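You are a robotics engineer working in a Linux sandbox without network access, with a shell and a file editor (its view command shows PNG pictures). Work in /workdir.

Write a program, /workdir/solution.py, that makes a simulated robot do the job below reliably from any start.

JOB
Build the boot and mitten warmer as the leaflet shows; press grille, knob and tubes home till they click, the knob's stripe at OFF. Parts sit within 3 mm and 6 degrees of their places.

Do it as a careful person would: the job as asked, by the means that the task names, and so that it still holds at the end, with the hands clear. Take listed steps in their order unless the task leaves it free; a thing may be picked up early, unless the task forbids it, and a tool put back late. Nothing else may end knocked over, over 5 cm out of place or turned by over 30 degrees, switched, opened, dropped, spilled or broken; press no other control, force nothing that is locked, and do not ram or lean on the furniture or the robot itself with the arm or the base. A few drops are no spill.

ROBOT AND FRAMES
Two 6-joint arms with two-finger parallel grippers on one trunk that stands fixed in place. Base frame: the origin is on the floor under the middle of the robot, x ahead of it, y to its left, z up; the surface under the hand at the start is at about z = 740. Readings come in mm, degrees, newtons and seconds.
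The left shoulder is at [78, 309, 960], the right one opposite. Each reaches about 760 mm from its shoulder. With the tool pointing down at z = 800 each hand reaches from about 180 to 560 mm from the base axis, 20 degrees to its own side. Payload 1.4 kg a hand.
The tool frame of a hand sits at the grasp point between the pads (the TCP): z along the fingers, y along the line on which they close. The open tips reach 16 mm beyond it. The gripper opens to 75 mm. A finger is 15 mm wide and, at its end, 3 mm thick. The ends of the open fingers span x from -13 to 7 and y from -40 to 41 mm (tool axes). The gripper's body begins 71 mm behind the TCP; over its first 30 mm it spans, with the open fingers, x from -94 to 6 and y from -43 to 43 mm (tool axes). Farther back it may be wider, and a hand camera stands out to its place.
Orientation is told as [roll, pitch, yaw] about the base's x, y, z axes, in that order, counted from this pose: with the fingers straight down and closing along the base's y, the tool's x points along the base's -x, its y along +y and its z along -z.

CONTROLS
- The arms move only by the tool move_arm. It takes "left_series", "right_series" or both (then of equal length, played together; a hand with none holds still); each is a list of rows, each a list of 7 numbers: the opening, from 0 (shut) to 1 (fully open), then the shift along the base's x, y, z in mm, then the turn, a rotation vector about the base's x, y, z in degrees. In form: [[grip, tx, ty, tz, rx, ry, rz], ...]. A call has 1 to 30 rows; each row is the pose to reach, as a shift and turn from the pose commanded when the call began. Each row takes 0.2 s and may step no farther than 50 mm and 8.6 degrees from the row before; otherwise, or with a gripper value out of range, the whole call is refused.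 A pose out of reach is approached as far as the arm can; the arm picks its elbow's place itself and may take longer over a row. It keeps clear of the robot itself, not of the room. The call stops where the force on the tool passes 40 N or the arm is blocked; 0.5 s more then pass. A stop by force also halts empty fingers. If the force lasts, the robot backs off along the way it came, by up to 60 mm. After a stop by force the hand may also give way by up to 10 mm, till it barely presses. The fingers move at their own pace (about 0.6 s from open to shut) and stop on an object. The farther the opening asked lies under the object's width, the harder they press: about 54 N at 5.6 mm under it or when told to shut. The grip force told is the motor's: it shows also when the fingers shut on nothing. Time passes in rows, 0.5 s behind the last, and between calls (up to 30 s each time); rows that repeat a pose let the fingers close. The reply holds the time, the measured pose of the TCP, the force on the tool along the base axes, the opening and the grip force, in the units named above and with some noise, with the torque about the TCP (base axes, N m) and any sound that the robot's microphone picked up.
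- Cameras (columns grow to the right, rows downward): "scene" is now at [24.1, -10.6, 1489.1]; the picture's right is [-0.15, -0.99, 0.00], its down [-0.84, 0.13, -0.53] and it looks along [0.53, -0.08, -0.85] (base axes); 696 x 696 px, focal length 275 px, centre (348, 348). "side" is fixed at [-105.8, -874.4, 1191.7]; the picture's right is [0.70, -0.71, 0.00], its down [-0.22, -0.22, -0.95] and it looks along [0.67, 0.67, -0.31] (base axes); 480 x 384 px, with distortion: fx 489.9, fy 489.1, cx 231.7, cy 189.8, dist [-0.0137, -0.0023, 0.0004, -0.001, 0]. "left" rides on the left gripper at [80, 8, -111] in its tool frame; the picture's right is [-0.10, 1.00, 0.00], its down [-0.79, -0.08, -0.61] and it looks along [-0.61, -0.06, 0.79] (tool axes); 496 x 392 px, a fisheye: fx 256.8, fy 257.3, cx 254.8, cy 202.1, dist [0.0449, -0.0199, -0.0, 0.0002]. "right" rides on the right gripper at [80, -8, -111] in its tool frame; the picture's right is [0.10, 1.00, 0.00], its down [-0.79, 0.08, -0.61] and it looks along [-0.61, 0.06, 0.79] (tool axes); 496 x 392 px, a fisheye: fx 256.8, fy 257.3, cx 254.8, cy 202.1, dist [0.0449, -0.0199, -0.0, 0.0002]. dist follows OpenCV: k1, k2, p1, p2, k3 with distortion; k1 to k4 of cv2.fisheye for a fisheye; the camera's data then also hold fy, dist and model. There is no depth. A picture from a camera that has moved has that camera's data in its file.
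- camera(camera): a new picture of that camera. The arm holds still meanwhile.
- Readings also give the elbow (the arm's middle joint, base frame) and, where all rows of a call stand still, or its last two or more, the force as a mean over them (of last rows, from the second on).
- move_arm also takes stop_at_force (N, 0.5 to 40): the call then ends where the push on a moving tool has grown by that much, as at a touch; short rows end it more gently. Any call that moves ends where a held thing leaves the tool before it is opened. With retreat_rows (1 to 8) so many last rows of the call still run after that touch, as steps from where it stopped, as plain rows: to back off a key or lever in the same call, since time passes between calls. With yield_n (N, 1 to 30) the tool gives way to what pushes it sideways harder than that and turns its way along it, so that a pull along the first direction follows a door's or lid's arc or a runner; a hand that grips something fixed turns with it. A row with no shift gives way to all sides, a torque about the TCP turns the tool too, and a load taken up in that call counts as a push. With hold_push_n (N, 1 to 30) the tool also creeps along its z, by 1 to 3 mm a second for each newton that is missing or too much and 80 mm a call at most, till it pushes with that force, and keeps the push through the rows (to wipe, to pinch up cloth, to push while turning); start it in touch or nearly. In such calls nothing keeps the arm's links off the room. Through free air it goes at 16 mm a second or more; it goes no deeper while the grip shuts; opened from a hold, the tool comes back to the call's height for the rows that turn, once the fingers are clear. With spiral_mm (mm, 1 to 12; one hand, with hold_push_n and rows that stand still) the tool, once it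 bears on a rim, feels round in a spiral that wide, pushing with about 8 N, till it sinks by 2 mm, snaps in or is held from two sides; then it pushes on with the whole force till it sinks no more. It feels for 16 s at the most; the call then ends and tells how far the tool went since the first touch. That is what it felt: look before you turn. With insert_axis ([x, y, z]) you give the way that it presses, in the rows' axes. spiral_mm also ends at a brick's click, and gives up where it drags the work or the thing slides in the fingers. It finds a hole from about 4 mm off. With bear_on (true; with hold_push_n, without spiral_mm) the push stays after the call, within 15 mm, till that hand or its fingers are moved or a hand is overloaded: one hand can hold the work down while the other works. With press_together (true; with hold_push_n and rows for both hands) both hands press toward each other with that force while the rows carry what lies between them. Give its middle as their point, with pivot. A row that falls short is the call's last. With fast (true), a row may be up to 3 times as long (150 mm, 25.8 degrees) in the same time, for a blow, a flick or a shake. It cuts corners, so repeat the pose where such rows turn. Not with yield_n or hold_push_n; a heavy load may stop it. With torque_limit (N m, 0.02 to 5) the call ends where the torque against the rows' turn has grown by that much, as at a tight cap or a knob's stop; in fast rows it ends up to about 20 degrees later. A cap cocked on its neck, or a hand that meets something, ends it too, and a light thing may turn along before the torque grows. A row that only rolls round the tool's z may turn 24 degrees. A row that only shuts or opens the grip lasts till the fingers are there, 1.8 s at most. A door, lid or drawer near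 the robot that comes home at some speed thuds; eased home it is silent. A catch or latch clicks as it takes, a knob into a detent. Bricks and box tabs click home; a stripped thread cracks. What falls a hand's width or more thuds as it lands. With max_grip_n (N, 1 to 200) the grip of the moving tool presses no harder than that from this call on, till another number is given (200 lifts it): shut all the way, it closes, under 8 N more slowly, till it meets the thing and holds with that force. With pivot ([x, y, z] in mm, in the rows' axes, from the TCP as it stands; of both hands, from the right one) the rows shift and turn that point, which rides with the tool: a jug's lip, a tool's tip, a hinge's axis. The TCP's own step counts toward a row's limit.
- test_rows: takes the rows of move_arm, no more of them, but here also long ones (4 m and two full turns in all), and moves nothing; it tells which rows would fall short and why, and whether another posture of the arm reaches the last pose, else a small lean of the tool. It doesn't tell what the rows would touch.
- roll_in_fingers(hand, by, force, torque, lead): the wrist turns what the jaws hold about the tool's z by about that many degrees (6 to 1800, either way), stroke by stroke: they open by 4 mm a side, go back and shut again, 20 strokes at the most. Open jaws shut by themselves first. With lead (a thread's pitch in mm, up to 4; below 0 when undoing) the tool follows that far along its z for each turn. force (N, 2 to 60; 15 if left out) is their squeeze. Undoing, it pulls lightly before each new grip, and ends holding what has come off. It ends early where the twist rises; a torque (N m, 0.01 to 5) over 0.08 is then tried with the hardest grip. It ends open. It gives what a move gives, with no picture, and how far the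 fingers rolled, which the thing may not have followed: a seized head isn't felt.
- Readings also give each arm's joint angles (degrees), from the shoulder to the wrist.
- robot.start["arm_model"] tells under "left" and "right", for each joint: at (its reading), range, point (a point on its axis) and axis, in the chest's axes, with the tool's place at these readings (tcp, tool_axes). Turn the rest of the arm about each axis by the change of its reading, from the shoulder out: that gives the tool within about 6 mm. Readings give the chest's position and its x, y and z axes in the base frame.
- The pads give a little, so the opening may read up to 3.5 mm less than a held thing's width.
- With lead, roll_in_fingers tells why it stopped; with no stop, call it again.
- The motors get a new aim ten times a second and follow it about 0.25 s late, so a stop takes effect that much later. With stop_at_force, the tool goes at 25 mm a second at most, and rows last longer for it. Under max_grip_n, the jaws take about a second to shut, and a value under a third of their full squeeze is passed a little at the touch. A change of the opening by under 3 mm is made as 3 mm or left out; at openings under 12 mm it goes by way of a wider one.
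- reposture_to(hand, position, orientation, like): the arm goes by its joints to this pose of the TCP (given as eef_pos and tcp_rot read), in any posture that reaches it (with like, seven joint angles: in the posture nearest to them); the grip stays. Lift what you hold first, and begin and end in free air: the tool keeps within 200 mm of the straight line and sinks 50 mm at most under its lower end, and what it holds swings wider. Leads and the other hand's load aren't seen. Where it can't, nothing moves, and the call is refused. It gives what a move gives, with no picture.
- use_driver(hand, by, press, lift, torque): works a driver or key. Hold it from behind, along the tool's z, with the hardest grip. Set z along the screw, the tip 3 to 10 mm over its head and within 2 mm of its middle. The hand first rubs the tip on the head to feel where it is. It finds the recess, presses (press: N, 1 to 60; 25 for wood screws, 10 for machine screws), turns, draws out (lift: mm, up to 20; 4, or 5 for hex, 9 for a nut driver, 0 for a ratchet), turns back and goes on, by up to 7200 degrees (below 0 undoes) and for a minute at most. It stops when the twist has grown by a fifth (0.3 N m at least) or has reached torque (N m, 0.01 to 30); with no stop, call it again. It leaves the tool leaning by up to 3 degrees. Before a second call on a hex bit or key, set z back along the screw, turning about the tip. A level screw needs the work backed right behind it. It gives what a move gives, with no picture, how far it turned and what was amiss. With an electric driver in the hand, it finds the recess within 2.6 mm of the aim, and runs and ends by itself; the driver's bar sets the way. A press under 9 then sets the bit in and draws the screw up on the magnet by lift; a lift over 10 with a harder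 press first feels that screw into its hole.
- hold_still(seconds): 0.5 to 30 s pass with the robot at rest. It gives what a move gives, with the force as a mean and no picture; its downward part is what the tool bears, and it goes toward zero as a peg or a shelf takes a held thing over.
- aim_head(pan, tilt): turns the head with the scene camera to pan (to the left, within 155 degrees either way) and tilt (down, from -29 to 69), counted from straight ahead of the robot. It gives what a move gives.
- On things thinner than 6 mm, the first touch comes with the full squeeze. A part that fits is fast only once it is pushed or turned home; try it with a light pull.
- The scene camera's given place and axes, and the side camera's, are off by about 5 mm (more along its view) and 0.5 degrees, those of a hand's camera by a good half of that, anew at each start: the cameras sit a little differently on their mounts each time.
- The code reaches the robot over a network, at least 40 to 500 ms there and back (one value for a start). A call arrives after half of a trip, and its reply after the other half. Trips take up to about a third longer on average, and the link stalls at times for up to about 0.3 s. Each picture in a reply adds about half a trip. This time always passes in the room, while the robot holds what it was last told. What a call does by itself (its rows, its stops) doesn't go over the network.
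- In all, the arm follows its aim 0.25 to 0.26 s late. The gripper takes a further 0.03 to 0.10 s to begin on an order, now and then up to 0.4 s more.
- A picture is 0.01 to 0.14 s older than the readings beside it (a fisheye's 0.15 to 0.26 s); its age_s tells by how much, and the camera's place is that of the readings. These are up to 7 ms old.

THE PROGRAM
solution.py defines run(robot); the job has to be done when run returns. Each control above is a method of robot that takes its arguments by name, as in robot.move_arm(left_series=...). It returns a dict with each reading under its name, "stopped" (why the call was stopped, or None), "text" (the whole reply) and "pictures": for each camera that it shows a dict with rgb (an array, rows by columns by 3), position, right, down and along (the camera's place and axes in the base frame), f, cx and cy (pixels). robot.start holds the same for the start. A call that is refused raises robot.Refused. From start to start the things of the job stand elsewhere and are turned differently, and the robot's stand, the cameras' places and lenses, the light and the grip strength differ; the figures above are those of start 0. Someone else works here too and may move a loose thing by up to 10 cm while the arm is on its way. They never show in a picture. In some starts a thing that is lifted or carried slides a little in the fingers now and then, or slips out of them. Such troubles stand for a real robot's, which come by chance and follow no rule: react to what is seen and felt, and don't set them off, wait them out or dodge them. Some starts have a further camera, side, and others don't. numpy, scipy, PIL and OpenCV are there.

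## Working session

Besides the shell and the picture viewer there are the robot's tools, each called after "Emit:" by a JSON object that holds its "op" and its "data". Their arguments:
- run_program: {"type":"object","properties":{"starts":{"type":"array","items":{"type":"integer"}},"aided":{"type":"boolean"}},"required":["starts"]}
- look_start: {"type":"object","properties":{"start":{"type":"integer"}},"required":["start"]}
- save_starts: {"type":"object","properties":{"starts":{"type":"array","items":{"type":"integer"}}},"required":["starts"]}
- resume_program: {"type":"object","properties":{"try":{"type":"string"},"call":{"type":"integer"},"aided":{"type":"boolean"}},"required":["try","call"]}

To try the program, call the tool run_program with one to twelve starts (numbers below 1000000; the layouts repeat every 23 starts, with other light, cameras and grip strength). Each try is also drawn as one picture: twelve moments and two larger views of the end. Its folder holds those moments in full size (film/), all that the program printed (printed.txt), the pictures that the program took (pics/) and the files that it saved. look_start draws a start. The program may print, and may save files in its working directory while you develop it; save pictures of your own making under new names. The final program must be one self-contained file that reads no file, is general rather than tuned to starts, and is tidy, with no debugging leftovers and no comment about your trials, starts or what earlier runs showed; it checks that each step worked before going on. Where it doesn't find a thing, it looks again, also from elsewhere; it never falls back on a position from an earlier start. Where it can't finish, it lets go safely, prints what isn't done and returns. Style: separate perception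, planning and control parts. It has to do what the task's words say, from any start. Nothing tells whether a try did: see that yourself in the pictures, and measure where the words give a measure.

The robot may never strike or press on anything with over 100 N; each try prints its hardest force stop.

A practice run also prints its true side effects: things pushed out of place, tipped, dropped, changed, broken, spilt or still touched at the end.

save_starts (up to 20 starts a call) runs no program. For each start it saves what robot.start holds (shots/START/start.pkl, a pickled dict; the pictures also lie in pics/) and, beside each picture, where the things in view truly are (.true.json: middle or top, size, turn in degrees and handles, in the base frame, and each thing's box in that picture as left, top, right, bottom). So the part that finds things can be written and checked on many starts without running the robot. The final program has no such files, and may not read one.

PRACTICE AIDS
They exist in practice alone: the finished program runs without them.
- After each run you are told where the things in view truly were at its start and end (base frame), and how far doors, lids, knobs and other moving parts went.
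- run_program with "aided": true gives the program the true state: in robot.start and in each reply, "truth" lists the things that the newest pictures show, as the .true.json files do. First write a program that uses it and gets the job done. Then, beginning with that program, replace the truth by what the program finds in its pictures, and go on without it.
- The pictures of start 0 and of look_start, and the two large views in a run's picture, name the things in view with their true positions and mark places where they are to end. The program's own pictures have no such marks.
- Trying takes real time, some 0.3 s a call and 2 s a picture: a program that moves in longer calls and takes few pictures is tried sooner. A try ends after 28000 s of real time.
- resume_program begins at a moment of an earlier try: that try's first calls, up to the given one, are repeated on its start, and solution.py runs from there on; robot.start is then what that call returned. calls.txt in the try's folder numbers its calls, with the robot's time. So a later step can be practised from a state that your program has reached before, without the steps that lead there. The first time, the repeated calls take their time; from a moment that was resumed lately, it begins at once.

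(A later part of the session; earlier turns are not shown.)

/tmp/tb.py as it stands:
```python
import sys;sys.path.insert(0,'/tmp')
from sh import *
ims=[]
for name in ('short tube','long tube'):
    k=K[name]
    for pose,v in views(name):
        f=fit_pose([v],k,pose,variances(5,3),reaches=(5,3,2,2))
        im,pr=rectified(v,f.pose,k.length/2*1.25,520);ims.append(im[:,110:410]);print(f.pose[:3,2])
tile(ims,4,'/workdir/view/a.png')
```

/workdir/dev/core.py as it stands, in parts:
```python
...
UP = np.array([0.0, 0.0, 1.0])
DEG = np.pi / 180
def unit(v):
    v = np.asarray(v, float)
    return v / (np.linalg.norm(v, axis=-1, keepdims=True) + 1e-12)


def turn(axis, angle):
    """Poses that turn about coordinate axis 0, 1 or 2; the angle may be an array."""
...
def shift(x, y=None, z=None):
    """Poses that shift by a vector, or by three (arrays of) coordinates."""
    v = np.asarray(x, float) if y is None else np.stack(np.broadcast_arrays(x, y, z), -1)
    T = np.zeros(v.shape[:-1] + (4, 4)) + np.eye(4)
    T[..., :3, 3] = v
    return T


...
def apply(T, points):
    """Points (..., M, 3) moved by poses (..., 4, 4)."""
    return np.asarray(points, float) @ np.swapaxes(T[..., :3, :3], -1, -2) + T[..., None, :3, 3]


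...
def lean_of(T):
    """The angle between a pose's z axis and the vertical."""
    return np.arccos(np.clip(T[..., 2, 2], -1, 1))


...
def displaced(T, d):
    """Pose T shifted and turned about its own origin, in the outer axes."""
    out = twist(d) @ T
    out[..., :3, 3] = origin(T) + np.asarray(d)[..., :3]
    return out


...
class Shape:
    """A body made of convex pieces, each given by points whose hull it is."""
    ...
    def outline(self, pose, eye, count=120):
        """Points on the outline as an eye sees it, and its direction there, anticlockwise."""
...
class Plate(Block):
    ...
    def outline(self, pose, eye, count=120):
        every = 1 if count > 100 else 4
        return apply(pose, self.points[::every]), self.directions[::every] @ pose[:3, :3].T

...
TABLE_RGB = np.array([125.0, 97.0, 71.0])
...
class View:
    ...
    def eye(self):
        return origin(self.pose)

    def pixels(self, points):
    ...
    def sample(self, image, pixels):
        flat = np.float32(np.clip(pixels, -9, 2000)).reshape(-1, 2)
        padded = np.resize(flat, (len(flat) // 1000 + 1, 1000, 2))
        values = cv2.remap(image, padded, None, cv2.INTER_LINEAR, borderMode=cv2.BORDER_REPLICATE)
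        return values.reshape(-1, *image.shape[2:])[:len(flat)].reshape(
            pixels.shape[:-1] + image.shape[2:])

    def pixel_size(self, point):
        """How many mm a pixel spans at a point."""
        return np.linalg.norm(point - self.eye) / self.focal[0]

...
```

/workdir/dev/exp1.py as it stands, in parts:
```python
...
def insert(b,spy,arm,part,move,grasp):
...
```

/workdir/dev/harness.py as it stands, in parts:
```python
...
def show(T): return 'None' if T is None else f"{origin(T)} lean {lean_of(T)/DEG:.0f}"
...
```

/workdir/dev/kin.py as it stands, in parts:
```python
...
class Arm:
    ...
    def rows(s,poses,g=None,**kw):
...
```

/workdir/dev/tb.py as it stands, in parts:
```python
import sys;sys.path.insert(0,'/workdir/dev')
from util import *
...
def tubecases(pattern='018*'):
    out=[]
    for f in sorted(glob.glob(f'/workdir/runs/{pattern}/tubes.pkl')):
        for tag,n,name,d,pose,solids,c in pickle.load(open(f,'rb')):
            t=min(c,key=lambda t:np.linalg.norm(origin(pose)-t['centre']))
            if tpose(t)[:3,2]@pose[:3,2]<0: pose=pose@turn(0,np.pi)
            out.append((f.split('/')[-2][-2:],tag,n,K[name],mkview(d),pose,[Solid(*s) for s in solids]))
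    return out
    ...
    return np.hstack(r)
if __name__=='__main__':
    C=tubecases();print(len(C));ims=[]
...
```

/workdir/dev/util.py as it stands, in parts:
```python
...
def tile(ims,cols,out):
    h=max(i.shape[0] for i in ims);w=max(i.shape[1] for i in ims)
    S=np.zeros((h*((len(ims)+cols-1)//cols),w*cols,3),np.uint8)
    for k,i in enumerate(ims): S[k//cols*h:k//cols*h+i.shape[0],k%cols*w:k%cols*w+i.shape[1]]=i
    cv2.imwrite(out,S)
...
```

View /workdir/view/a.png

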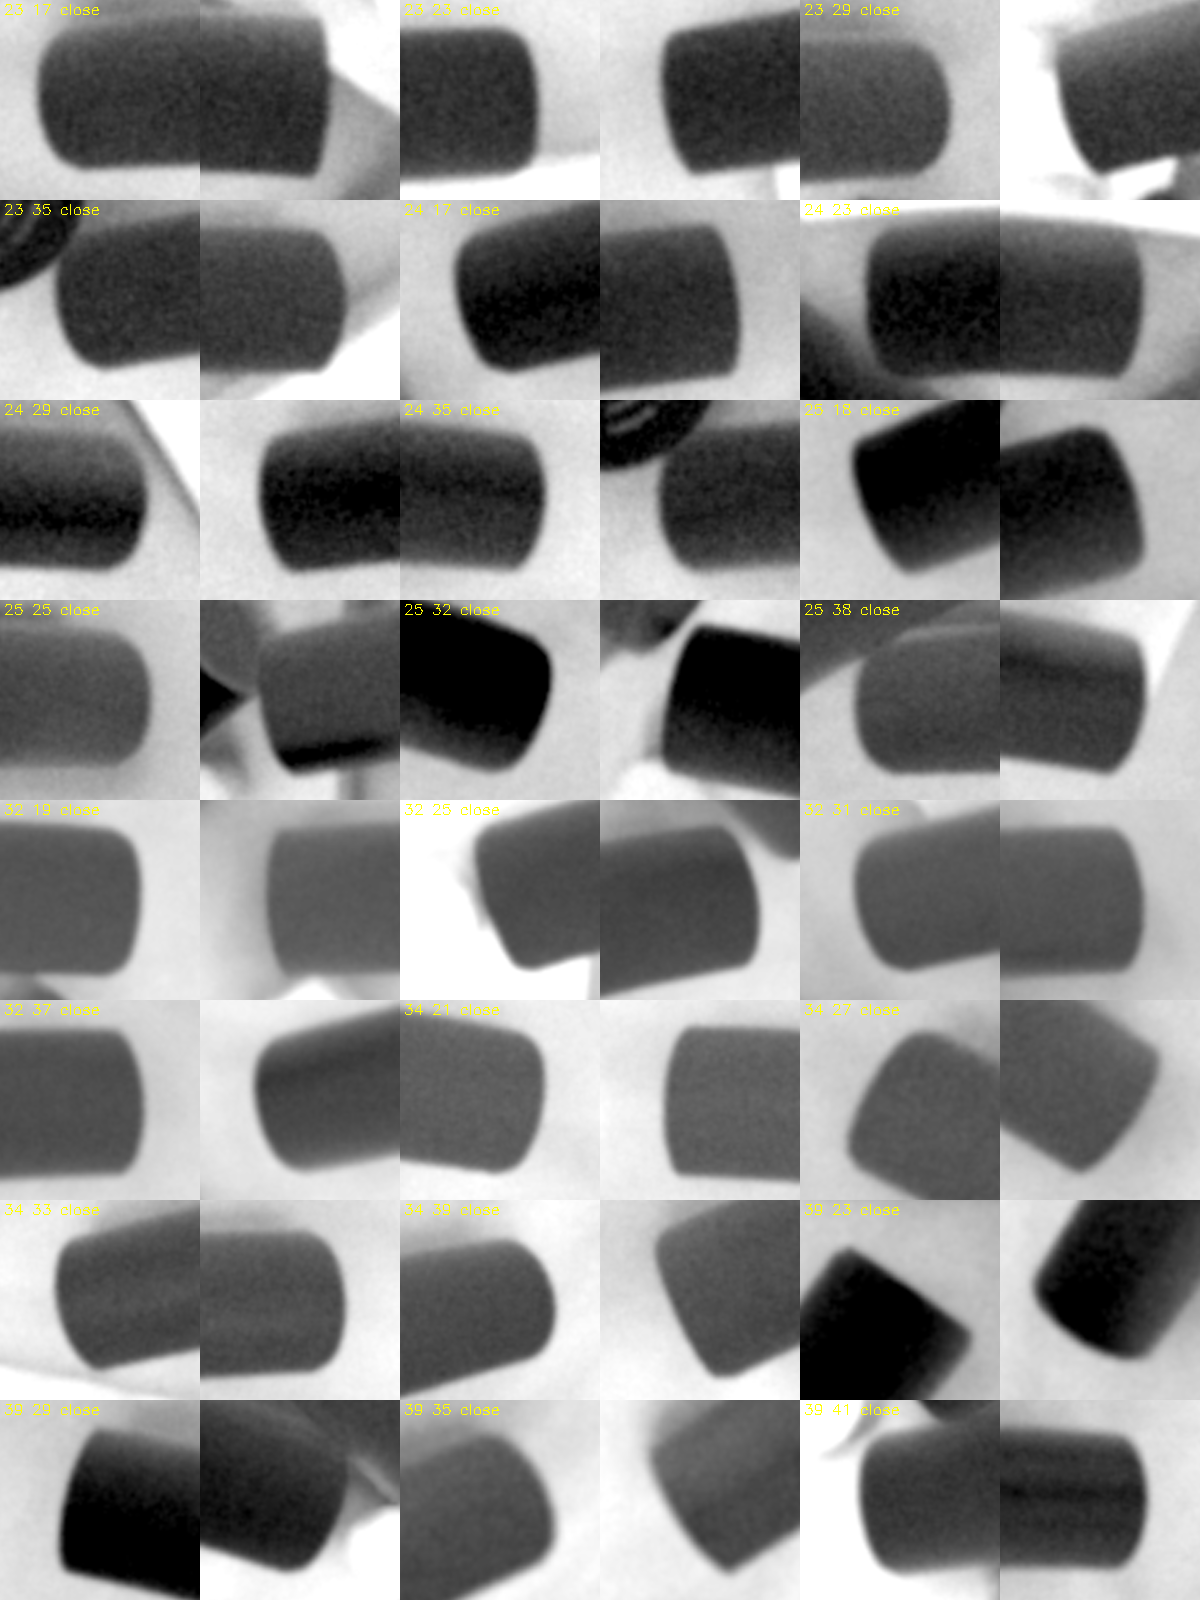

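```bash
cd /workdir; cat > dev/tb3.py <<'E'
import sys;sys.path.insert(0,'/workdir/dev')
from tb import *
from scipy.optimize import least_squares
R=15.8
A=np.arange(72)*np.pi/36;SP=np.c_[np.cos(A),np.sin(A),0*A]
def mask(v,pose,L,c,box,sigma,S=4):
    P=np.concatenate([(R-c)*SP-L/2*UP]+[R*SP+z*UP for z in (-L/2+c*1.0,-L/2+12,-L/2+26)])
    u=(v.pixels(apply(pose,P))-box[:2]+.5)*S-.5
    im=np.zeros((box[3]*S,box[2]*S),np.uint8);cv2.fillConvexPoly(im,cv2.convexHull(np.int32(np.round(u*16))),255,cv2.LINE_AA,4)
    return cv2.GaussianBlur(cv2.resize(np.float32(im)/255,None,fx=1/S,fy=1/S,interpolation=cv2.INTER_AREA),(0,0),sigma)
def end(v,k,pose,solids,show=None):
    L=k.length;P=np.concatenate([R*SP+z*UP for z in (-L/2,-L/2+26)]);u=v.pixels(apply(pose,P))
    lo=np.floor(u.min(0)-10).astype(int);hi=np.ceil(u.max(0)+10).astype(int);box=np.r_[lo,hi-lo]
    pix=np.stack(np.meshgrid(np.arange(lo[0],hi[0]),np.arange(lo[1],hi[1])),-1).astype(float)
    b=v.rgb*np.float32(TABLE_RGB/v.tc);C=v.sample(b[...,0]-b[...,2],pix);free=v.sample(v.hidden,pix)<.01
    a0,a1=v.pixels(apply(pose,[[0,0,-L/2],[0,0,-L/2+14]]));d=unit(a1-a0);near=(pix-a1)@d<0
    c=1.2;sig=1.2;T=pose;grow=0
    for it in range(4):
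        m=mask(v,T,L,c,box,sig);wide=cv2.GaussianBlur(m,(0,0),1.0)
        def fill(w): 
            w=np.float32(w*free);return cv2.GaussianBlur(C*w,(0,0),2.5,)/(cv2.GaussianBlur(w,(0,0),2.5)+1e-6)
        bg,fg=fill(wide<.04),fill(wide>.96);con=bg-fg
        band=(wide>.04)&(wide<.96)&near&free&(con>8)
        if band.sum()<60: return 1.2,9
        r=(bg-C)/np.maximum(con,8)-m;gy,gx=np.gradient(m);g=np.hypot(gx,gy)
        dc=(mask(v,T,L,c+.7,box,sig)-mask(v,T,L,max(c-.7,0),box,sig))/(c+.7-max(c-.7,0))
        px=v.pixel_size(apply(T,[[0,0,-L/2]])[0]);cen=pix-a0
        J=np.stack([dc,-gx,-gy,g,sig*cv2.Laplacian(m,-1),-(gx*cen[...,0]+gy*cen[...,1])/30,-(gy*cen[...,0]-gx*cen[...,1])/30],-1)[band];rr=r[band]
        w0=1/(0.06**2+(2.0/con[band])**2);x=np.zeros(7);pri=np.diag([1/3.**2,.1,.1,1/.6**2,1/.3**2,1/.6**2,1/.6**2])
        for j in range(4):
            w=w0/(1+(rr-J@x)**2*w0/2);H=J.T@(w[:,None]*J)+pri*3;x=np.linalg.solve(H,J.T@(w*rr))
        c=np.clip(c+x[0],0,4);sig=np.clip(sig+x[4],.7,2.5)
        Jp=(v.pixels(apply(T,[[0,0,-L/2]])+np.eye(3))-v.pixels(apply(T,[[0,0,-L/2]]))).T
        T=shift(np.linalg.pinv(Jp)@x[1:3])@T
    if show is not None: show.append(cv2.resize(np.uint8(np.clip(128+400*(r-0)*band,0,255)),(130,130))[...,None].repeat(3,2))
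    return c,np.sqrt(np.linalg.inv(H)[0,0]*3)
if __name__=='__main__':
    C=tubecases();t=time.time();rows=[]
    for run,tag,n,k,v,pose,solids in C:
        f,tp=end(v,k,pose,solids),end(v,k,pose@turn(0,np.pi),solids)
        rows.append(f"{run} {n} {tag[0]} {k.name[0]} ln{lean_of(pose)/DEG:3.0f} foot {f[0]:.1f}±{f[1]:.1f} top {tp[0]:.1f}±{tp[1]:.1f}"+(' XX' if f[0]<tp[0] else '   '))
    for i in range(0,len(rows),3): print(' | '.join(rows[i:i+3]))
    print(time.time()-t)
E
python dev/tb3.py
```

```text
23 15 f s ln 82 foot 2.6±0.4 top 0.2±0.7    | 23 17 c s ln 81 foot 2.2±0.3 top 0.3±0.3    | 23 19 c s ln 80 foot 2.0±0.3 top 0.7±0.4   
23 21 f s ln 94 foot 2.0±0.4 top 0.1±0.5    | 23 23 c s ln 89 foot 1.6±0.2 top 0.4±0.2    | 23 25 c s ln 89 foot 2.1±0.2 top 0.4±0.2   
23 27 f l ln 82 foot 4.0±1.6 top 2.0±0.3    | 23 29 c l ln 82 foot 1.5±0.4 top 0.0±0.2    | 23 31 c l ln 82 foot 1.9±0.3 top 0.3±0.3   
23 33 f l ln 92 foot 3.3±0.4 top 0.0±0.6    | 23 35 c l ln 90 foot 2.3±0.3 top 1.6±0.2    | 23 37 c l ln 90 foot 2.0±0.3 top 1.5±0.3   
24 15 f s ln 92 foot 3.2±0.3 top 0.0±0.5    | 24 17 c s ln 90 foot 1.9±0.2 top 0.3±0.2    | 24 19 c s ln 90 foot 1.5±0.2 top 0.3±0.2   
24 21 f s ln 90 foot 0.0±0.8 top 1.1±0.6 XX | 24 23 c s ln 90 foot 3.6±0.2 top 0.0±0.3    | 24 25 c s ln 90 foot 3.5±0.2 top 0.0±0.2   
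24 27 f l ln 90 foot 1.6±0.4 top 2.4±0.9 XX | 24 29 c l ln 90 foot 2.9±0.3 top 0.5±0.2    | 24 31 c l ln 90 foot 2.1±0.3 top 0.4±0.2   
24 33 f l ln 91 foot 2.0±0.4 top 2.0±0.7 XX | 24 35 c l ln 90 foot 0.0±0.2 top 1.7±0.3 XX | 24 37 c l ln 90 foot 0.0±0.3 top 0.2±0.4 XX
25 16 f s ln 91 foot 1.5±0.4 top 2.2±0.3 XX | 25 18 c s ln 90 foot 0.3±0.2 top 2.1±0.2 XX | 25 20 c s ln 91 foot 0.8±0.2 top 1.6±0.2 XX
25 22 f l ln 83 foot 2.1±0.5 top 1.7±0.5    | 25 25 c l ln 83 foot 0.7±0.5 top 0.3±0.3    | 25 27 c l ln 84 foot 1.9±0.3 top 0.1±0.3   
25 29 f s ln 89 foot 2.2±0.3 top 0.9±0.4    | 25 32 c s ln 89 foot 1.6±0.2 top 0.9±0.2    | 25 34 c s ln 90 foot 1.9±0.2 top 0.0±0.2   
25 36 f l ln 80 foot 0.4±0.6 top 0.6±0.5 XX | 25 38 c l ln 82 foot 2.7±0.4 top 0.0±0.2    | 25 40 c l ln 82 foot 2.2±0.5 top 0.0±0.2   
32 17 f s ln 91 foot 2.6±0.3 top 2.1±0.8    | 32 19 c s ln 89 foot 1.7±0.2 top 0.2±0.3    | 32 21 c s ln 91 foot 1.2±0.2 top 1.4±0.4 XX
32 23 f s ln 98 foot 4.0±0.3 top 1.1±0.4    | 32 25 c s ln100 foot 4.0±0.1 top 0.0±0.2    | 32 27 c s ln100 foot 1.7±0.2 top 0.0±0.3   
32 29 f l ln 89 foot 2.6±0.3 top 0.0±0.6    | 32 31 c l ln 88 foot 1.2±0.3 top 0.4±0.2    | 32 33 c l ln 90 foot 1.5±0.2 top 0.0±0.2   
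32 35 f l ln 91 foot 0.2±0.5 top 2.1±0.4 XX | 32 37 c l ln 92 foot 0.3±0.2 top 1.5±0.3 XX | 32 39 c l ln 92 foot 0.6±0.2 top 1.6±0.3 XX
34 19 f s ln 91 foot 2.3±0.3 top 0.0±0.5    | 34 21 c s ln 90 foot 1.9±0.2 top 0.1±0.2    | 34 23 c s ln 90 foot 1.8±0.1 top 0.0±0.2   
34 25 f s ln 90 foot 2.2±0.3 top 1.1±0.4    | 34 27 c s ln 90 foot 2.0±0.2 top 0.2±0.3    | 34 29 c s ln 90 foot 1.4±0.2 top 0.4±0.2   
34 31 f l ln 91 foot 0.8±0.5 top 2.2±0.3 XX | 34 33 c l ln 91 foot 0.6±0.2 top 1.6±0.2 XX | 34 35 c l ln 91 foot 0.0±0.2 top 1.2±0.2 XX
34 37 f l ln 90 foot 0.4±0.5 top 2.5±0.3 XX | 34 39 c l ln 91 foot 0.0±0.4 top 1.6±0.2 XX | 34 41 c l ln 90 foot 1.8±0.9 top 1.7±0.2   
39 21 f s ln 90 foot 2.5±0.3 top 0.0±0.4    | 39 23 c s ln 90 foot 2.3±0.2 top 0.0±0.3    | 39 25 c s ln 90 foot 2.9±0.3 top 0.4±0.3   
39 27 f s ln 81 foot 0.0±0.5 top 1.1±0.8 XX | 39 29 c s ln 81 foot 0.1±0.2 top 2.2±0.3 XX | 39 31 c s ln 81 foot 0.0±0.2 top 3.3±0.2 XX
39 33 f l ln 88 foot 1.5±0.7 top 0.0±1.0    | 39 35 c l ln 90 foot 1.9±0.3 top 0.5±0.3    | 39 37 c l ln 90 foot 4.0±2.0 top 0.1±0.5   
39 39 f l ln 96 foot 1.3±0.4 top 0.1±0.4    | 39 41 c l ln 95 foot 1.9±0.2 top 0.0±0.2    | 39 43 c l ln 95 foot 0.0±0.3 top 0.0±0.3   
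0.8451540470123291
```

```bash
cd /workdir; cat > dev/tb4.py <<'E'
import sys;sys.path.insert(0,'/workdir/dev')
from tb import *
FLIP={('25',16),('25',18),('25',20),('32',35),('32',37),('32',39),('34',31),('34',33),('34',35),('34',37),('34',39),('34',41),('39',27),('39',29),('39',31),('24',33),('24',35),('24',37)}
A=np.arange(48)*np.pi/24;SP=np.c_[np.cos(A),np.sin(A),0*A]
R=15.8
def body(L,a,b,ratio=1.0): return Shape('grey',[np.concatenate([r*SP+z*UP for r,z in ((R-a,-L/2),(R,-L/2+a*ratio),(R,L/2-b*ratio),(R-b,L/2))])],0)
def ends(v,k,pose,solids,show=None,ratio=1.0,N0=.05,N1=1.5,FILL=2.0,LOC=12):
    L=k.length;u=v.pixels(k.outline(pose,v.eye)[0]);lo=np.floor(u.min(0)-12);size=(np.ceil(u.max(0)+12)-lo).astype(int)
    pix=lo+np.stack(np.meshgrid(np.arange(size[0]),np.arange(size[1])),-1)
    b=v.rgb*np.float32(TABLE_RGB/v.tc);C=v.sample(b[...,0]-b[...,2],pix);free=v.sample(v.hidden,pix)<.01
    def render(x):
        P=body(L,*x[6:8].clip(0),ratio).outline(displaced(pose,x[:6]),v.eye,500)[0]
        im=np.zeros(size[::-1]*4,np.uint8);cv2.fillPoly(im,[np.int32(np.round(((v.pixels(P)-lo)*4+1.5)*16))],255,cv2.LINE_AA,4)
        return cv2.GaussianBlur(cv2.resize(np.float32(im)/255,tuple(size),interpolation=cv2.INTER_AREA),(0,0),x[8])
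    x0=np.r_[np.zeros(6),1,1,1.2];x=x0.copy();steps=np.r_[.4,.4,.4,.01,.01,.01,.6,.6,.2]
    sd=np.r_[2,2,2,.04,.04,.04,2,2,.3,.5]
    for it in range(5):
        m=render(x);wide=cv2.GaussianBlur(m,(0,0),1.0)
        def fill(w):
            w=np.float32(w*free);return cv2.GaussianBlur(C*w,(0,0),FILL)/(cv2.GaussianBlur(w,(0,0),FILL)+1e-6)
        bg,fg=fill(wide<.05),fill(wide>.95);con=bg-fg
        band=(wide>.05)&(wide<.95)&free&(con>8)
        if band.sum()<100: return np.array([1,1.]),np.array([9,9.])
        r=((bg-C)/np.maximum(con,8)-m)
        J=np.stack([(render(x+s)-m)/s.sum() for s in np.diag(steps)]+[np.hypot(*np.gradient(m))],-1)[band];rr=r[band]
        w0=1/(N0**2+(N1/con[band])**2)/4;d=np.zeros(10);pri=np.diag(sd**-2.)
        for j in range(4):
            w=w0/(1+(rr-J@d)**2*w0*(1 if it<2 else 2));H=J.T@(w[:,None]*J)+pri;d=np.linalg.solve(H,J.T@(w*rr)+pri@np.r_[x0-x,0])
        x=x+d[:9];x[6:8]=x[6:8].clip(0,4);x[8]=x[8].clip(.7,2.5)
    if show is not None:
        im=np.zeros(size[::-1]);im[band]=rr-J@d;show.append(cv2.resize(np.uint8(np.clip(128+300*im,0,255)),None,fx=2,fy=2,interpolation=0)[...,None].repeat(3,2));print(x,d[9])
    return x[6:8],np.sqrt(np.diag(np.linalg.inv(H))[6:8])
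def labelled(): return [(run,tag,n,k,v,pose@turn(0,np.pi) if (run,n) in FLIP else pose,solids) for run,tag,n,k,v,pose,solids in tubecases()]
if __name__=='__main__':
    t=time.time();rows=[]
    for run,tag,n,k,v,pose,solids in labelled():
        c,s=ends(v,k,pose,solids)
        rows.append(f"{run} {n} {tag[0]} {k.name[0]} foot {c[0]:.1f}±{s[0]:.1f} top {c[1]:.1f}±{s[1]:.1f}"+(' XX' if c[0]<c[1] else '   '))
    for i in range(0,len(rows),3): print(' | '.join(rows[i:i+3]))
    print(time.time()-t)
E
python dev/tb4.py
```

```text
23 15 f s foot 3.4±0.3 top 0.0±0.5    | 23 17 c s foot 0.0±0.2 top 0.8±0.2 XX | 23 19 c s foot 2.7±0.2 top 0.0±0.3   
23 21 f s foot 0.4±0.4 top 1.0±0.3 XX | 23 23 c s foot 1.0±0.1 top 0.6±0.2    | 23 25 c s foot 1.1±0.1 top 0.0±0.2   
23 27 f l foot 0.4±0.3 top 2.1±0.3 XX | 23 29 c l foot 2.1±0.1 top 0.0±0.1    | 23 31 c l foot 1.6±0.2 top 0.3±0.2   
23 33 f l foot 2.6±0.5 top 0.0±0.5    | 23 35 c l foot 0.0±0.2 top 1.8±0.1 XX | 23 37 c l foot 0.8±0.2 top 0.8±0.2   
24 15 f s foot 2.9±0.2 top 0.0±0.2    | 24 17 c s foot 1.7±0.2 top 0.5±0.1    | 24 19 c s foot 0.7±0.1 top 0.8±0.1 XX
24 21 f s foot 0.5±0.5 top 1.8±0.4 XX | 24 23 c s foot 3.4±0.2 top 0.0±0.2    | 24 25 c s foot 4.0±0.2 top 0.0±0.2   
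24 27 f l foot 2.4±0.3 top 0.2±0.5    | 24 29 c l foot 1.0±0.2 top 0.2±0.2    | 24 31 c l foot 0.7±0.2 top 0.5±0.2   
24 33 f l foot 2.2±0.4 top 2.0±0.3    | 24 35 c l foot 0.0±0.2 top 0.0±0.1    | 24 37 c l foot 0.3±0.2 top 0.0±0.2   
25 16 f s foot 2.1±0.3 top 1.7±0.3    | 25 18 c s foot 1.9±0.1 top 0.4±0.2    | 25 20 c s foot 1.1±0.1 top 0.9±0.1   
25 22 f l foot 0.5±0.4 top 2.2±0.3 XX | 25 25 c l foot 0.9±0.2 top 0.2±0.2    | 25 27 c l foot 1.2±0.2 top 0.3±0.2   
25 29 f s foot 2.0±0.2 top 0.6±0.4    | 25 32 c s foot 1.3±0.1 top 0.4±0.1    | 25 34 c s foot 1.3±0.1 top 0.0±0.1   
25 36 f l foot 0.8±0.4 top 1.2±0.3 XX | 25 38 c l foot 0.5±0.2 top 0.0±0.1    | 25 40 c l foot 0.2±0.2 top 0.0±0.1   
32 17 f s foot 3.2±0.2 top 0.1±0.3    | 32 19 c s foot 2.0±0.1 top 0.0±0.2    | 32 21 c s foot 0.2±0.2 top 0.8±0.2 XX
32 23 f s foot 4.0±0.3 top 0.0±0.4    | 32 25 c s foot 4.0±0.1 top 0.0±0.2    | 32 27 c s foot 2.4±0.1 top 0.0±0.2   
32 29 f l foot 2.5±0.2 top 0.0±0.4    | 32 31 c l foot 0.5±0.2 top 0.0±0.2    | 32 33 c l foot 1.2±0.1 top 0.0±0.2   
32 35 f l foot 1.9±0.3 top 0.3±0.3    | 32 37 c l foot 1.3±0.2 top 0.0±0.1    | 32 39 c l foot 0.1±0.2 top 0.0±0.1   
34 19 f s foot 1.6±0.3 top 0.0±0.3    | 34 21 c s foot 1.2±0.1 top 0.3±0.1    | 34 23 c s foot 1.4±0.1 top 0.0±0.1   
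34 25 f s foot 2.1±0.2 top 0.8±0.3    | 34 27 c s foot 1.5±0.1 top 0.7±0.2    | 34 29 c s foot 0.0±0.2 top 0.2±0.1 XX
34 31 f l foot 2.3±0.2 top 0.5±0.3    | 34 33 c l foot 0.6±0.1 top 0.0±0.1    | 34 35 c l foot 0.6±0.1 top 0.0±0.2   
34 37 f l foot 2.1±0.2 top 0.1±0.3    | 34 39 c l foot 1.5±0.1 top 0.0±0.1    | 34 41 c l foot 1.5±0.1 top 0.3±0.1   
39 21 f s foot 2.4±0.3 top 0.0±0.2    | 39 23 c s foot 2.2±0.1 top 0.0±0.2    | 39 25 c s foot 2.3±0.3 top 0.9±0.2   
39 27 f s foot 0.0±0.5 top 0.0±0.3    | 39 29 c s foot 3.0±0.1 top 0.0±0.1    | 39 31 c s foot 2.0±0.1 top 0.0±0.1   
39 33 f l foot 1.2±0.4 top 0.1±0.6    | 39 35 c l foot 1.4±0.2 top 0.6±0.2    | 39 37 c l foot 0.0±0.2 top 0.0±0.4   
39 39 f l foot 1.9±0.3 top 0.0±0.2    | 39 41 c l foot 0.7±0.2 top 0.0±0.2    | 39 43 c l foot 0.0±0.2 top 0.1±0.2 XX
3.267606496810913
```

```bash
cd /workdir; cat > dev/t.py <<'E'
from tb4 import *
C=labelled();ims=[]
for i in (1,4,5,10,14,16,20,38,43,53,56,59):
    run,tag,n,k,v,pose,solids=C[i];s=[];ends(v,k,pose,solids,s);ims.append(cv2.resize(s[0],None,fx=1.1,fy=1.1,interpolation=0))
tile(ims,3,'/workdir/view/a.png')
E
python dev/t.py
```

```text
[ 0.1  0.6 -0.9 -0.   0.   0.   0.   0.8  1.7] 0.17113161984577746
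[-0.5  0.1  1.7 -0.   0.  -0.   1.   0.6  1.8] -0.19067271004436753
[-0.7  0.2  1.4  0.   0.  -0.   1.1  0.   1.8] -0.17390158065248523
[-0.1  0.4  0.7  0.  -0.   0.   0.   1.8  2. ] -0.7606288626672129
[-0.9  1.4  2.3  0.  -0.   0.   0.7  0.8  1.7] -0.5688706989236652
[-0.2 -0.7 -0.3  0.   0.   0.   3.4  0.   2.4] 1.1243251534753242
[-0.7  0.   0.8 -0.   0.  -0.   0.7  0.5  1.9] -0.8541914529276767
[-0.8 -1.5  2.3 -0.  -0.  -0.   0.2  0.8  1.7] -1.0417246979423758
[-0.1  0.2  0.5  0.  -0.   0.   0.5  0.   1.8] -0.5184599798070079
[-0.1 -0.3  0.9 -0.   0.  -0.   0.   0.2  1.6] -0.22679341444113255
[ 0.2  0.5  0.1 -0.   0.   0.   0.6  0.   1.8] -1.0439626057403568
[-0.2 -0.4  0.3  0.   0.   0.   1.5  0.3  1.6] -0.5777579514381564
```

View /workdir/view/a.png

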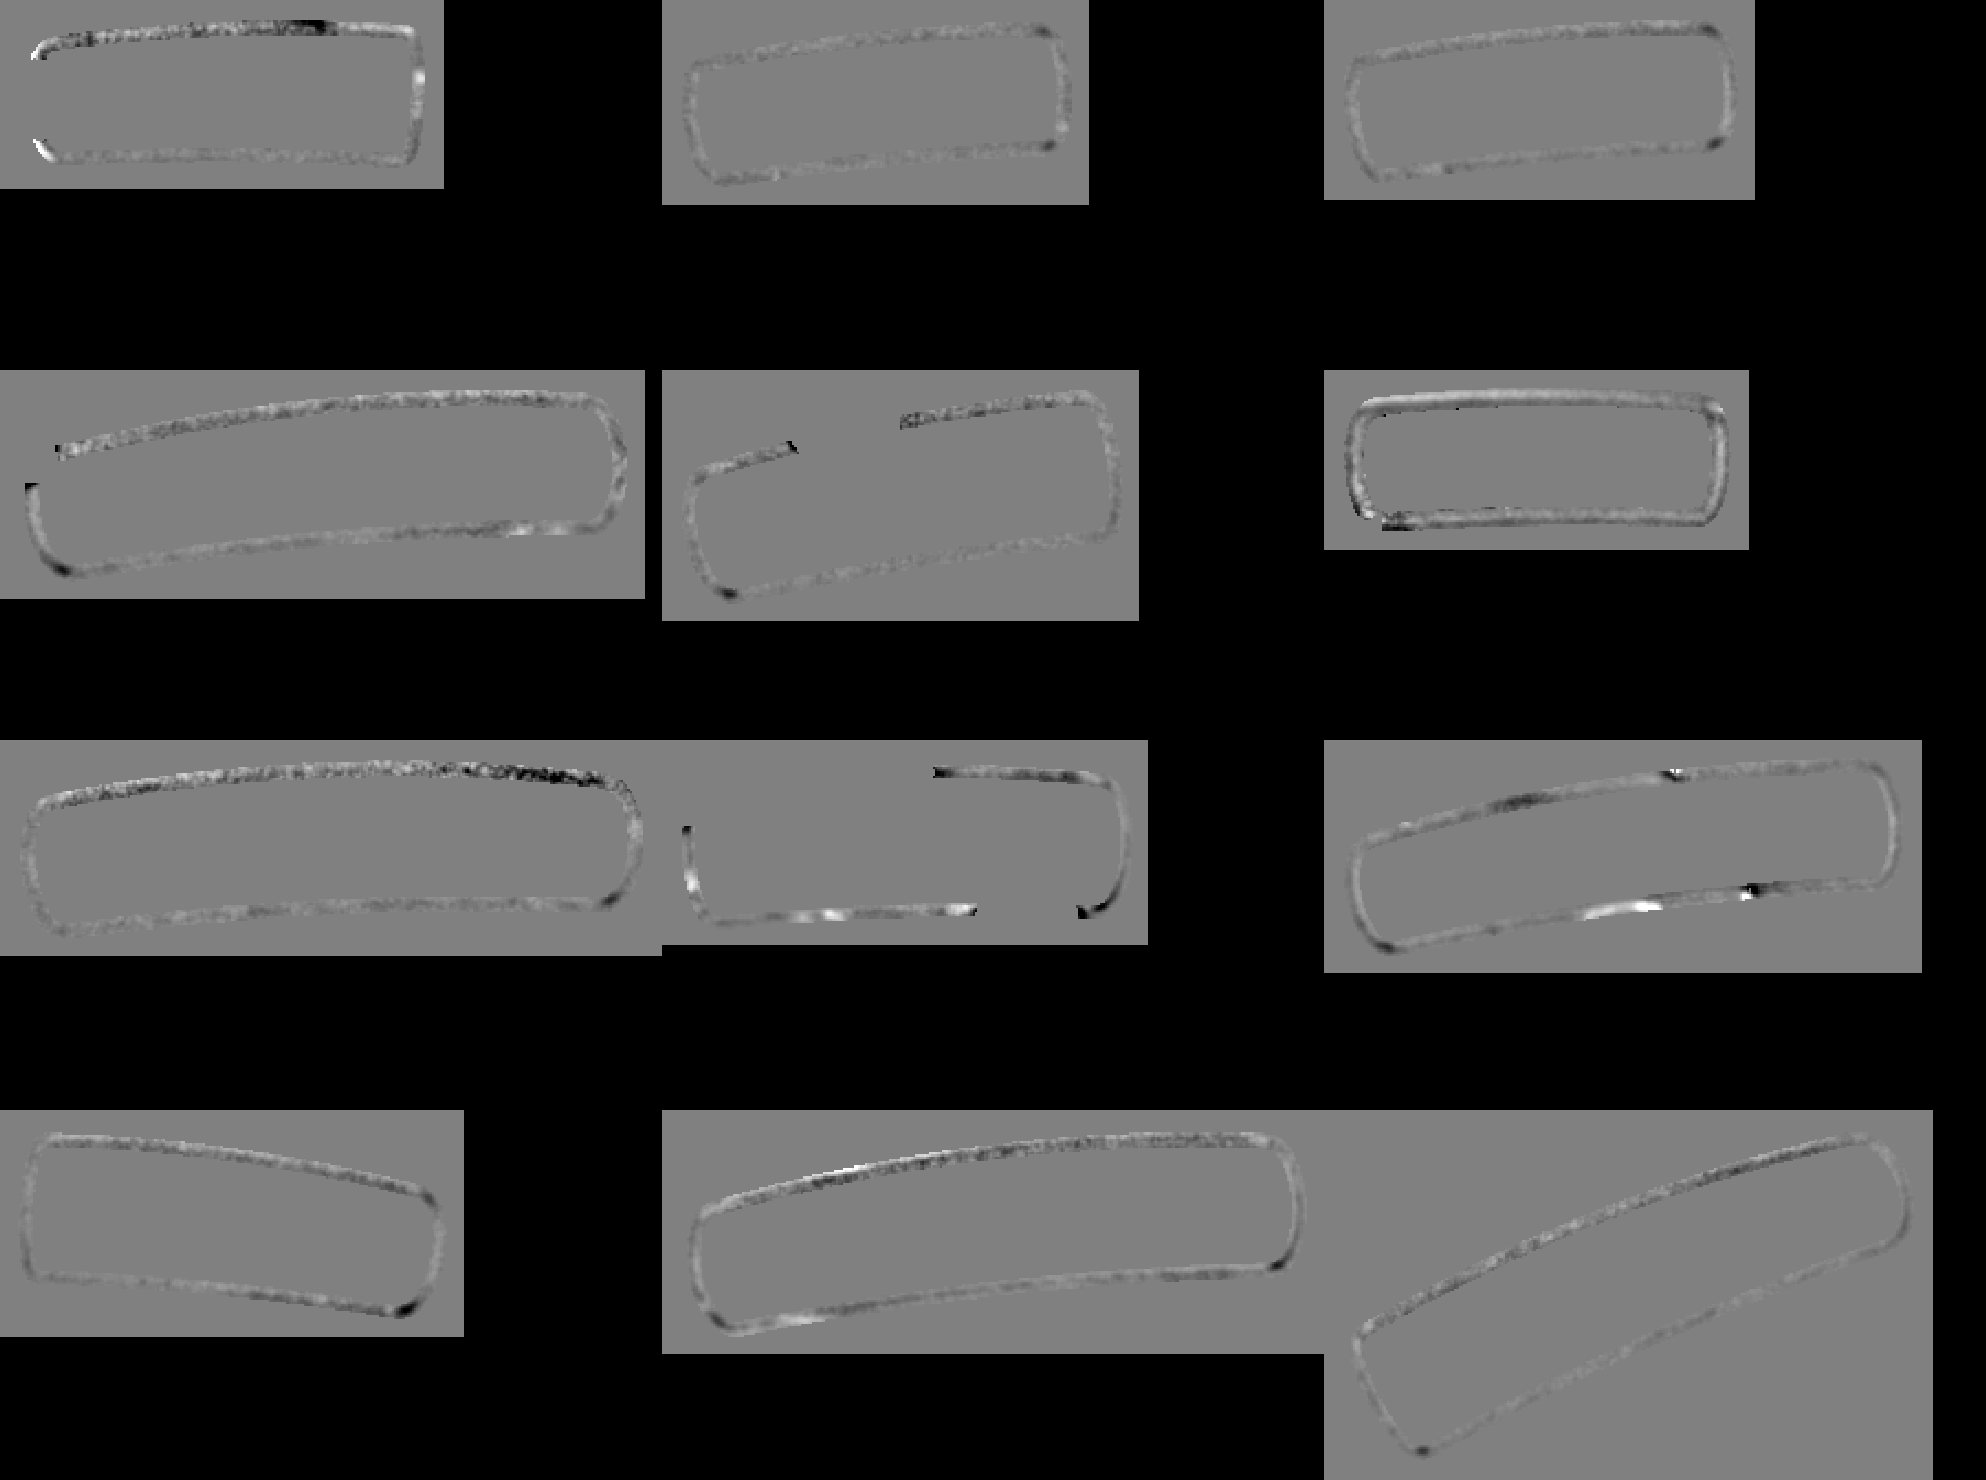

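```bash
cd /workdir; cat > dev/tb5.py <<'E'
import sys;sys.path.insert(0,'/workdir/dev')
from tb4 import *
def body(L,a,b,R=15.8): return Shape('grey',[np.concatenate([r*SP+z*UP for r,z in ((R-a,-L/2),(R,-L/2+b),(R,L/2))])],0)
class Pic:
    def __init__(s,v,k,pose,FILL=2.0):
        s.v=v;u=v.pixels(k.outline(pose,v.eye)[0]);s.lo=np.floor(u.min(0)-12);s.size=(np.ceil(u.max(0)+12)-s.lo).astype(int)
        s.pix=s.lo+np.stack(np.meshgrid(np.arange(s.size[0]),np.arange(s.size[1])),-1)
        b=v.rgb*np.float32(TABLE_RGB/v.tc);s.C=v.sample(b[...,0]-b[...,2],s.pix);s.free=v.sample(v.hidden,s.pix)<.01;s.FILL=FILL
    def render(s,shape,pose,sig=1.7):
        P=shape.outline(pose,s.v.eye,500)[0]
        im=np.zeros(s.size[::-1]*6,np.uint8);cv2.fillPoly(im,[np.int32(np.round(((s.v.pixels(P)-s.lo)*6+2.5)*16))],255,8,4)
        return cv2.GaussianBlur(cv2.resize(np.float32(im)/255,tuple(s.size),interpolation=cv2.INTER_AREA),(0,0),sig)
    def alpha(s,m):
        def fill(w):
            w=np.float32(w*s.free);return cv2.GaussianBlur(s.C*w,(0,0),s.FILL)/(cv2.GaussianBlur(w,(0,0),s.FILL)+1e-6)
        bg,fg=fill(m<.03),fill(m>.97);con=bg-fg
        return (bg-s.C)/np.maximum(con,8),con,(m>.03)&(m<.97)&s.free&(con>8)
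    def fit(s,shape,pose,N0=.03,N1=1.5,its=4):
        x=np.zeros(6);steps=np.r_[.4,.4,.4,.01,.01,.01];sd=np.r_[2,2,2,.04,.04,.04,.5,.4]
        for it in range(its):
            m=s.render(shape,displaced(pose,x));a,con,band=s.alpha(m);r=(a-m)[band]
            J=np.stack([(s.render(shape,displaced(pose,x+d))-m)/d.sum() for d in np.diag(steps)]+[np.hypot(*np.gradient(m)),1.7*cv2.Laplacian(m,-1)],-1)[band]
            w0=1/(N0**2+(N1/con[band])**2);d=np.zeros(8);pri=np.diag(sd**-2.)*4
            for j in range(4):
                w=w0/(1+(r-J@d)**2*w0/4);d=np.linalg.solve(J.T@(w[:,None]*J)+pri,J.T@(w*r)-pri@np.r_[x,0,0])
            x=x+d[:6]
        return displaced(pose,x),np.log1p((r-J@d)**2*w0/4).mean(),d[6:]
if __name__=='__main__':
    C=labelled();sel=[C[i] for i in (4,5,14,20,25,31,37,47,49,53,59,61)]
    for a,b,R,dl in [(2,2,15.8,0),(2,3,15.8,0),(2,4,15.8,0),(1.5,3,15.8,0),(1.5,4,15.8,0),(2,5,15.8,0),(2.5,3,15.8,0),(2,3,15.6,0),(2,3,16,0),(2,3,15.8,1),(2,3,15.8,-1)]:
        o=[Pic(v,k,pose).fit(body(k.length+dl,a,b,R),pose,its=3) for run,tag,n,k,v,pose,solids in sel]
        print(a,b,R,dl,'%.4f'%np.mean([x[1] for x in o]),np.mean([x[2] for x in o],0),flush=True)
E
python dev/tb5.py
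```

```text
2 2 15.8 0 0.1831 [-0.4 -0. ]
2 3 15.8 0 0.1708 [-0.3 -0.1]
2 4 15.8 0 0.1767 [-0.3 -0.1]
1.5 3 15.8 0 0.1643 [-0.3 -0.1]
1.5 4 15.8 0 0.1656 [-0.3 -0.1]
2 5 15.8 0 0.1889 [-0.3 -0.1]
2.5 3 15.8 0 0.1863 [-0.4 -0. ]
2 3 15.6 0 0.1678 [-0.  -0.1]
2 3 16 0 0.1857 [-0.6  0. ]
2 3 15.8 1 0.1673 [-0.1 -0.1]
2 3 15.8 -1 0.1818 [-0.6 -0. ]
```

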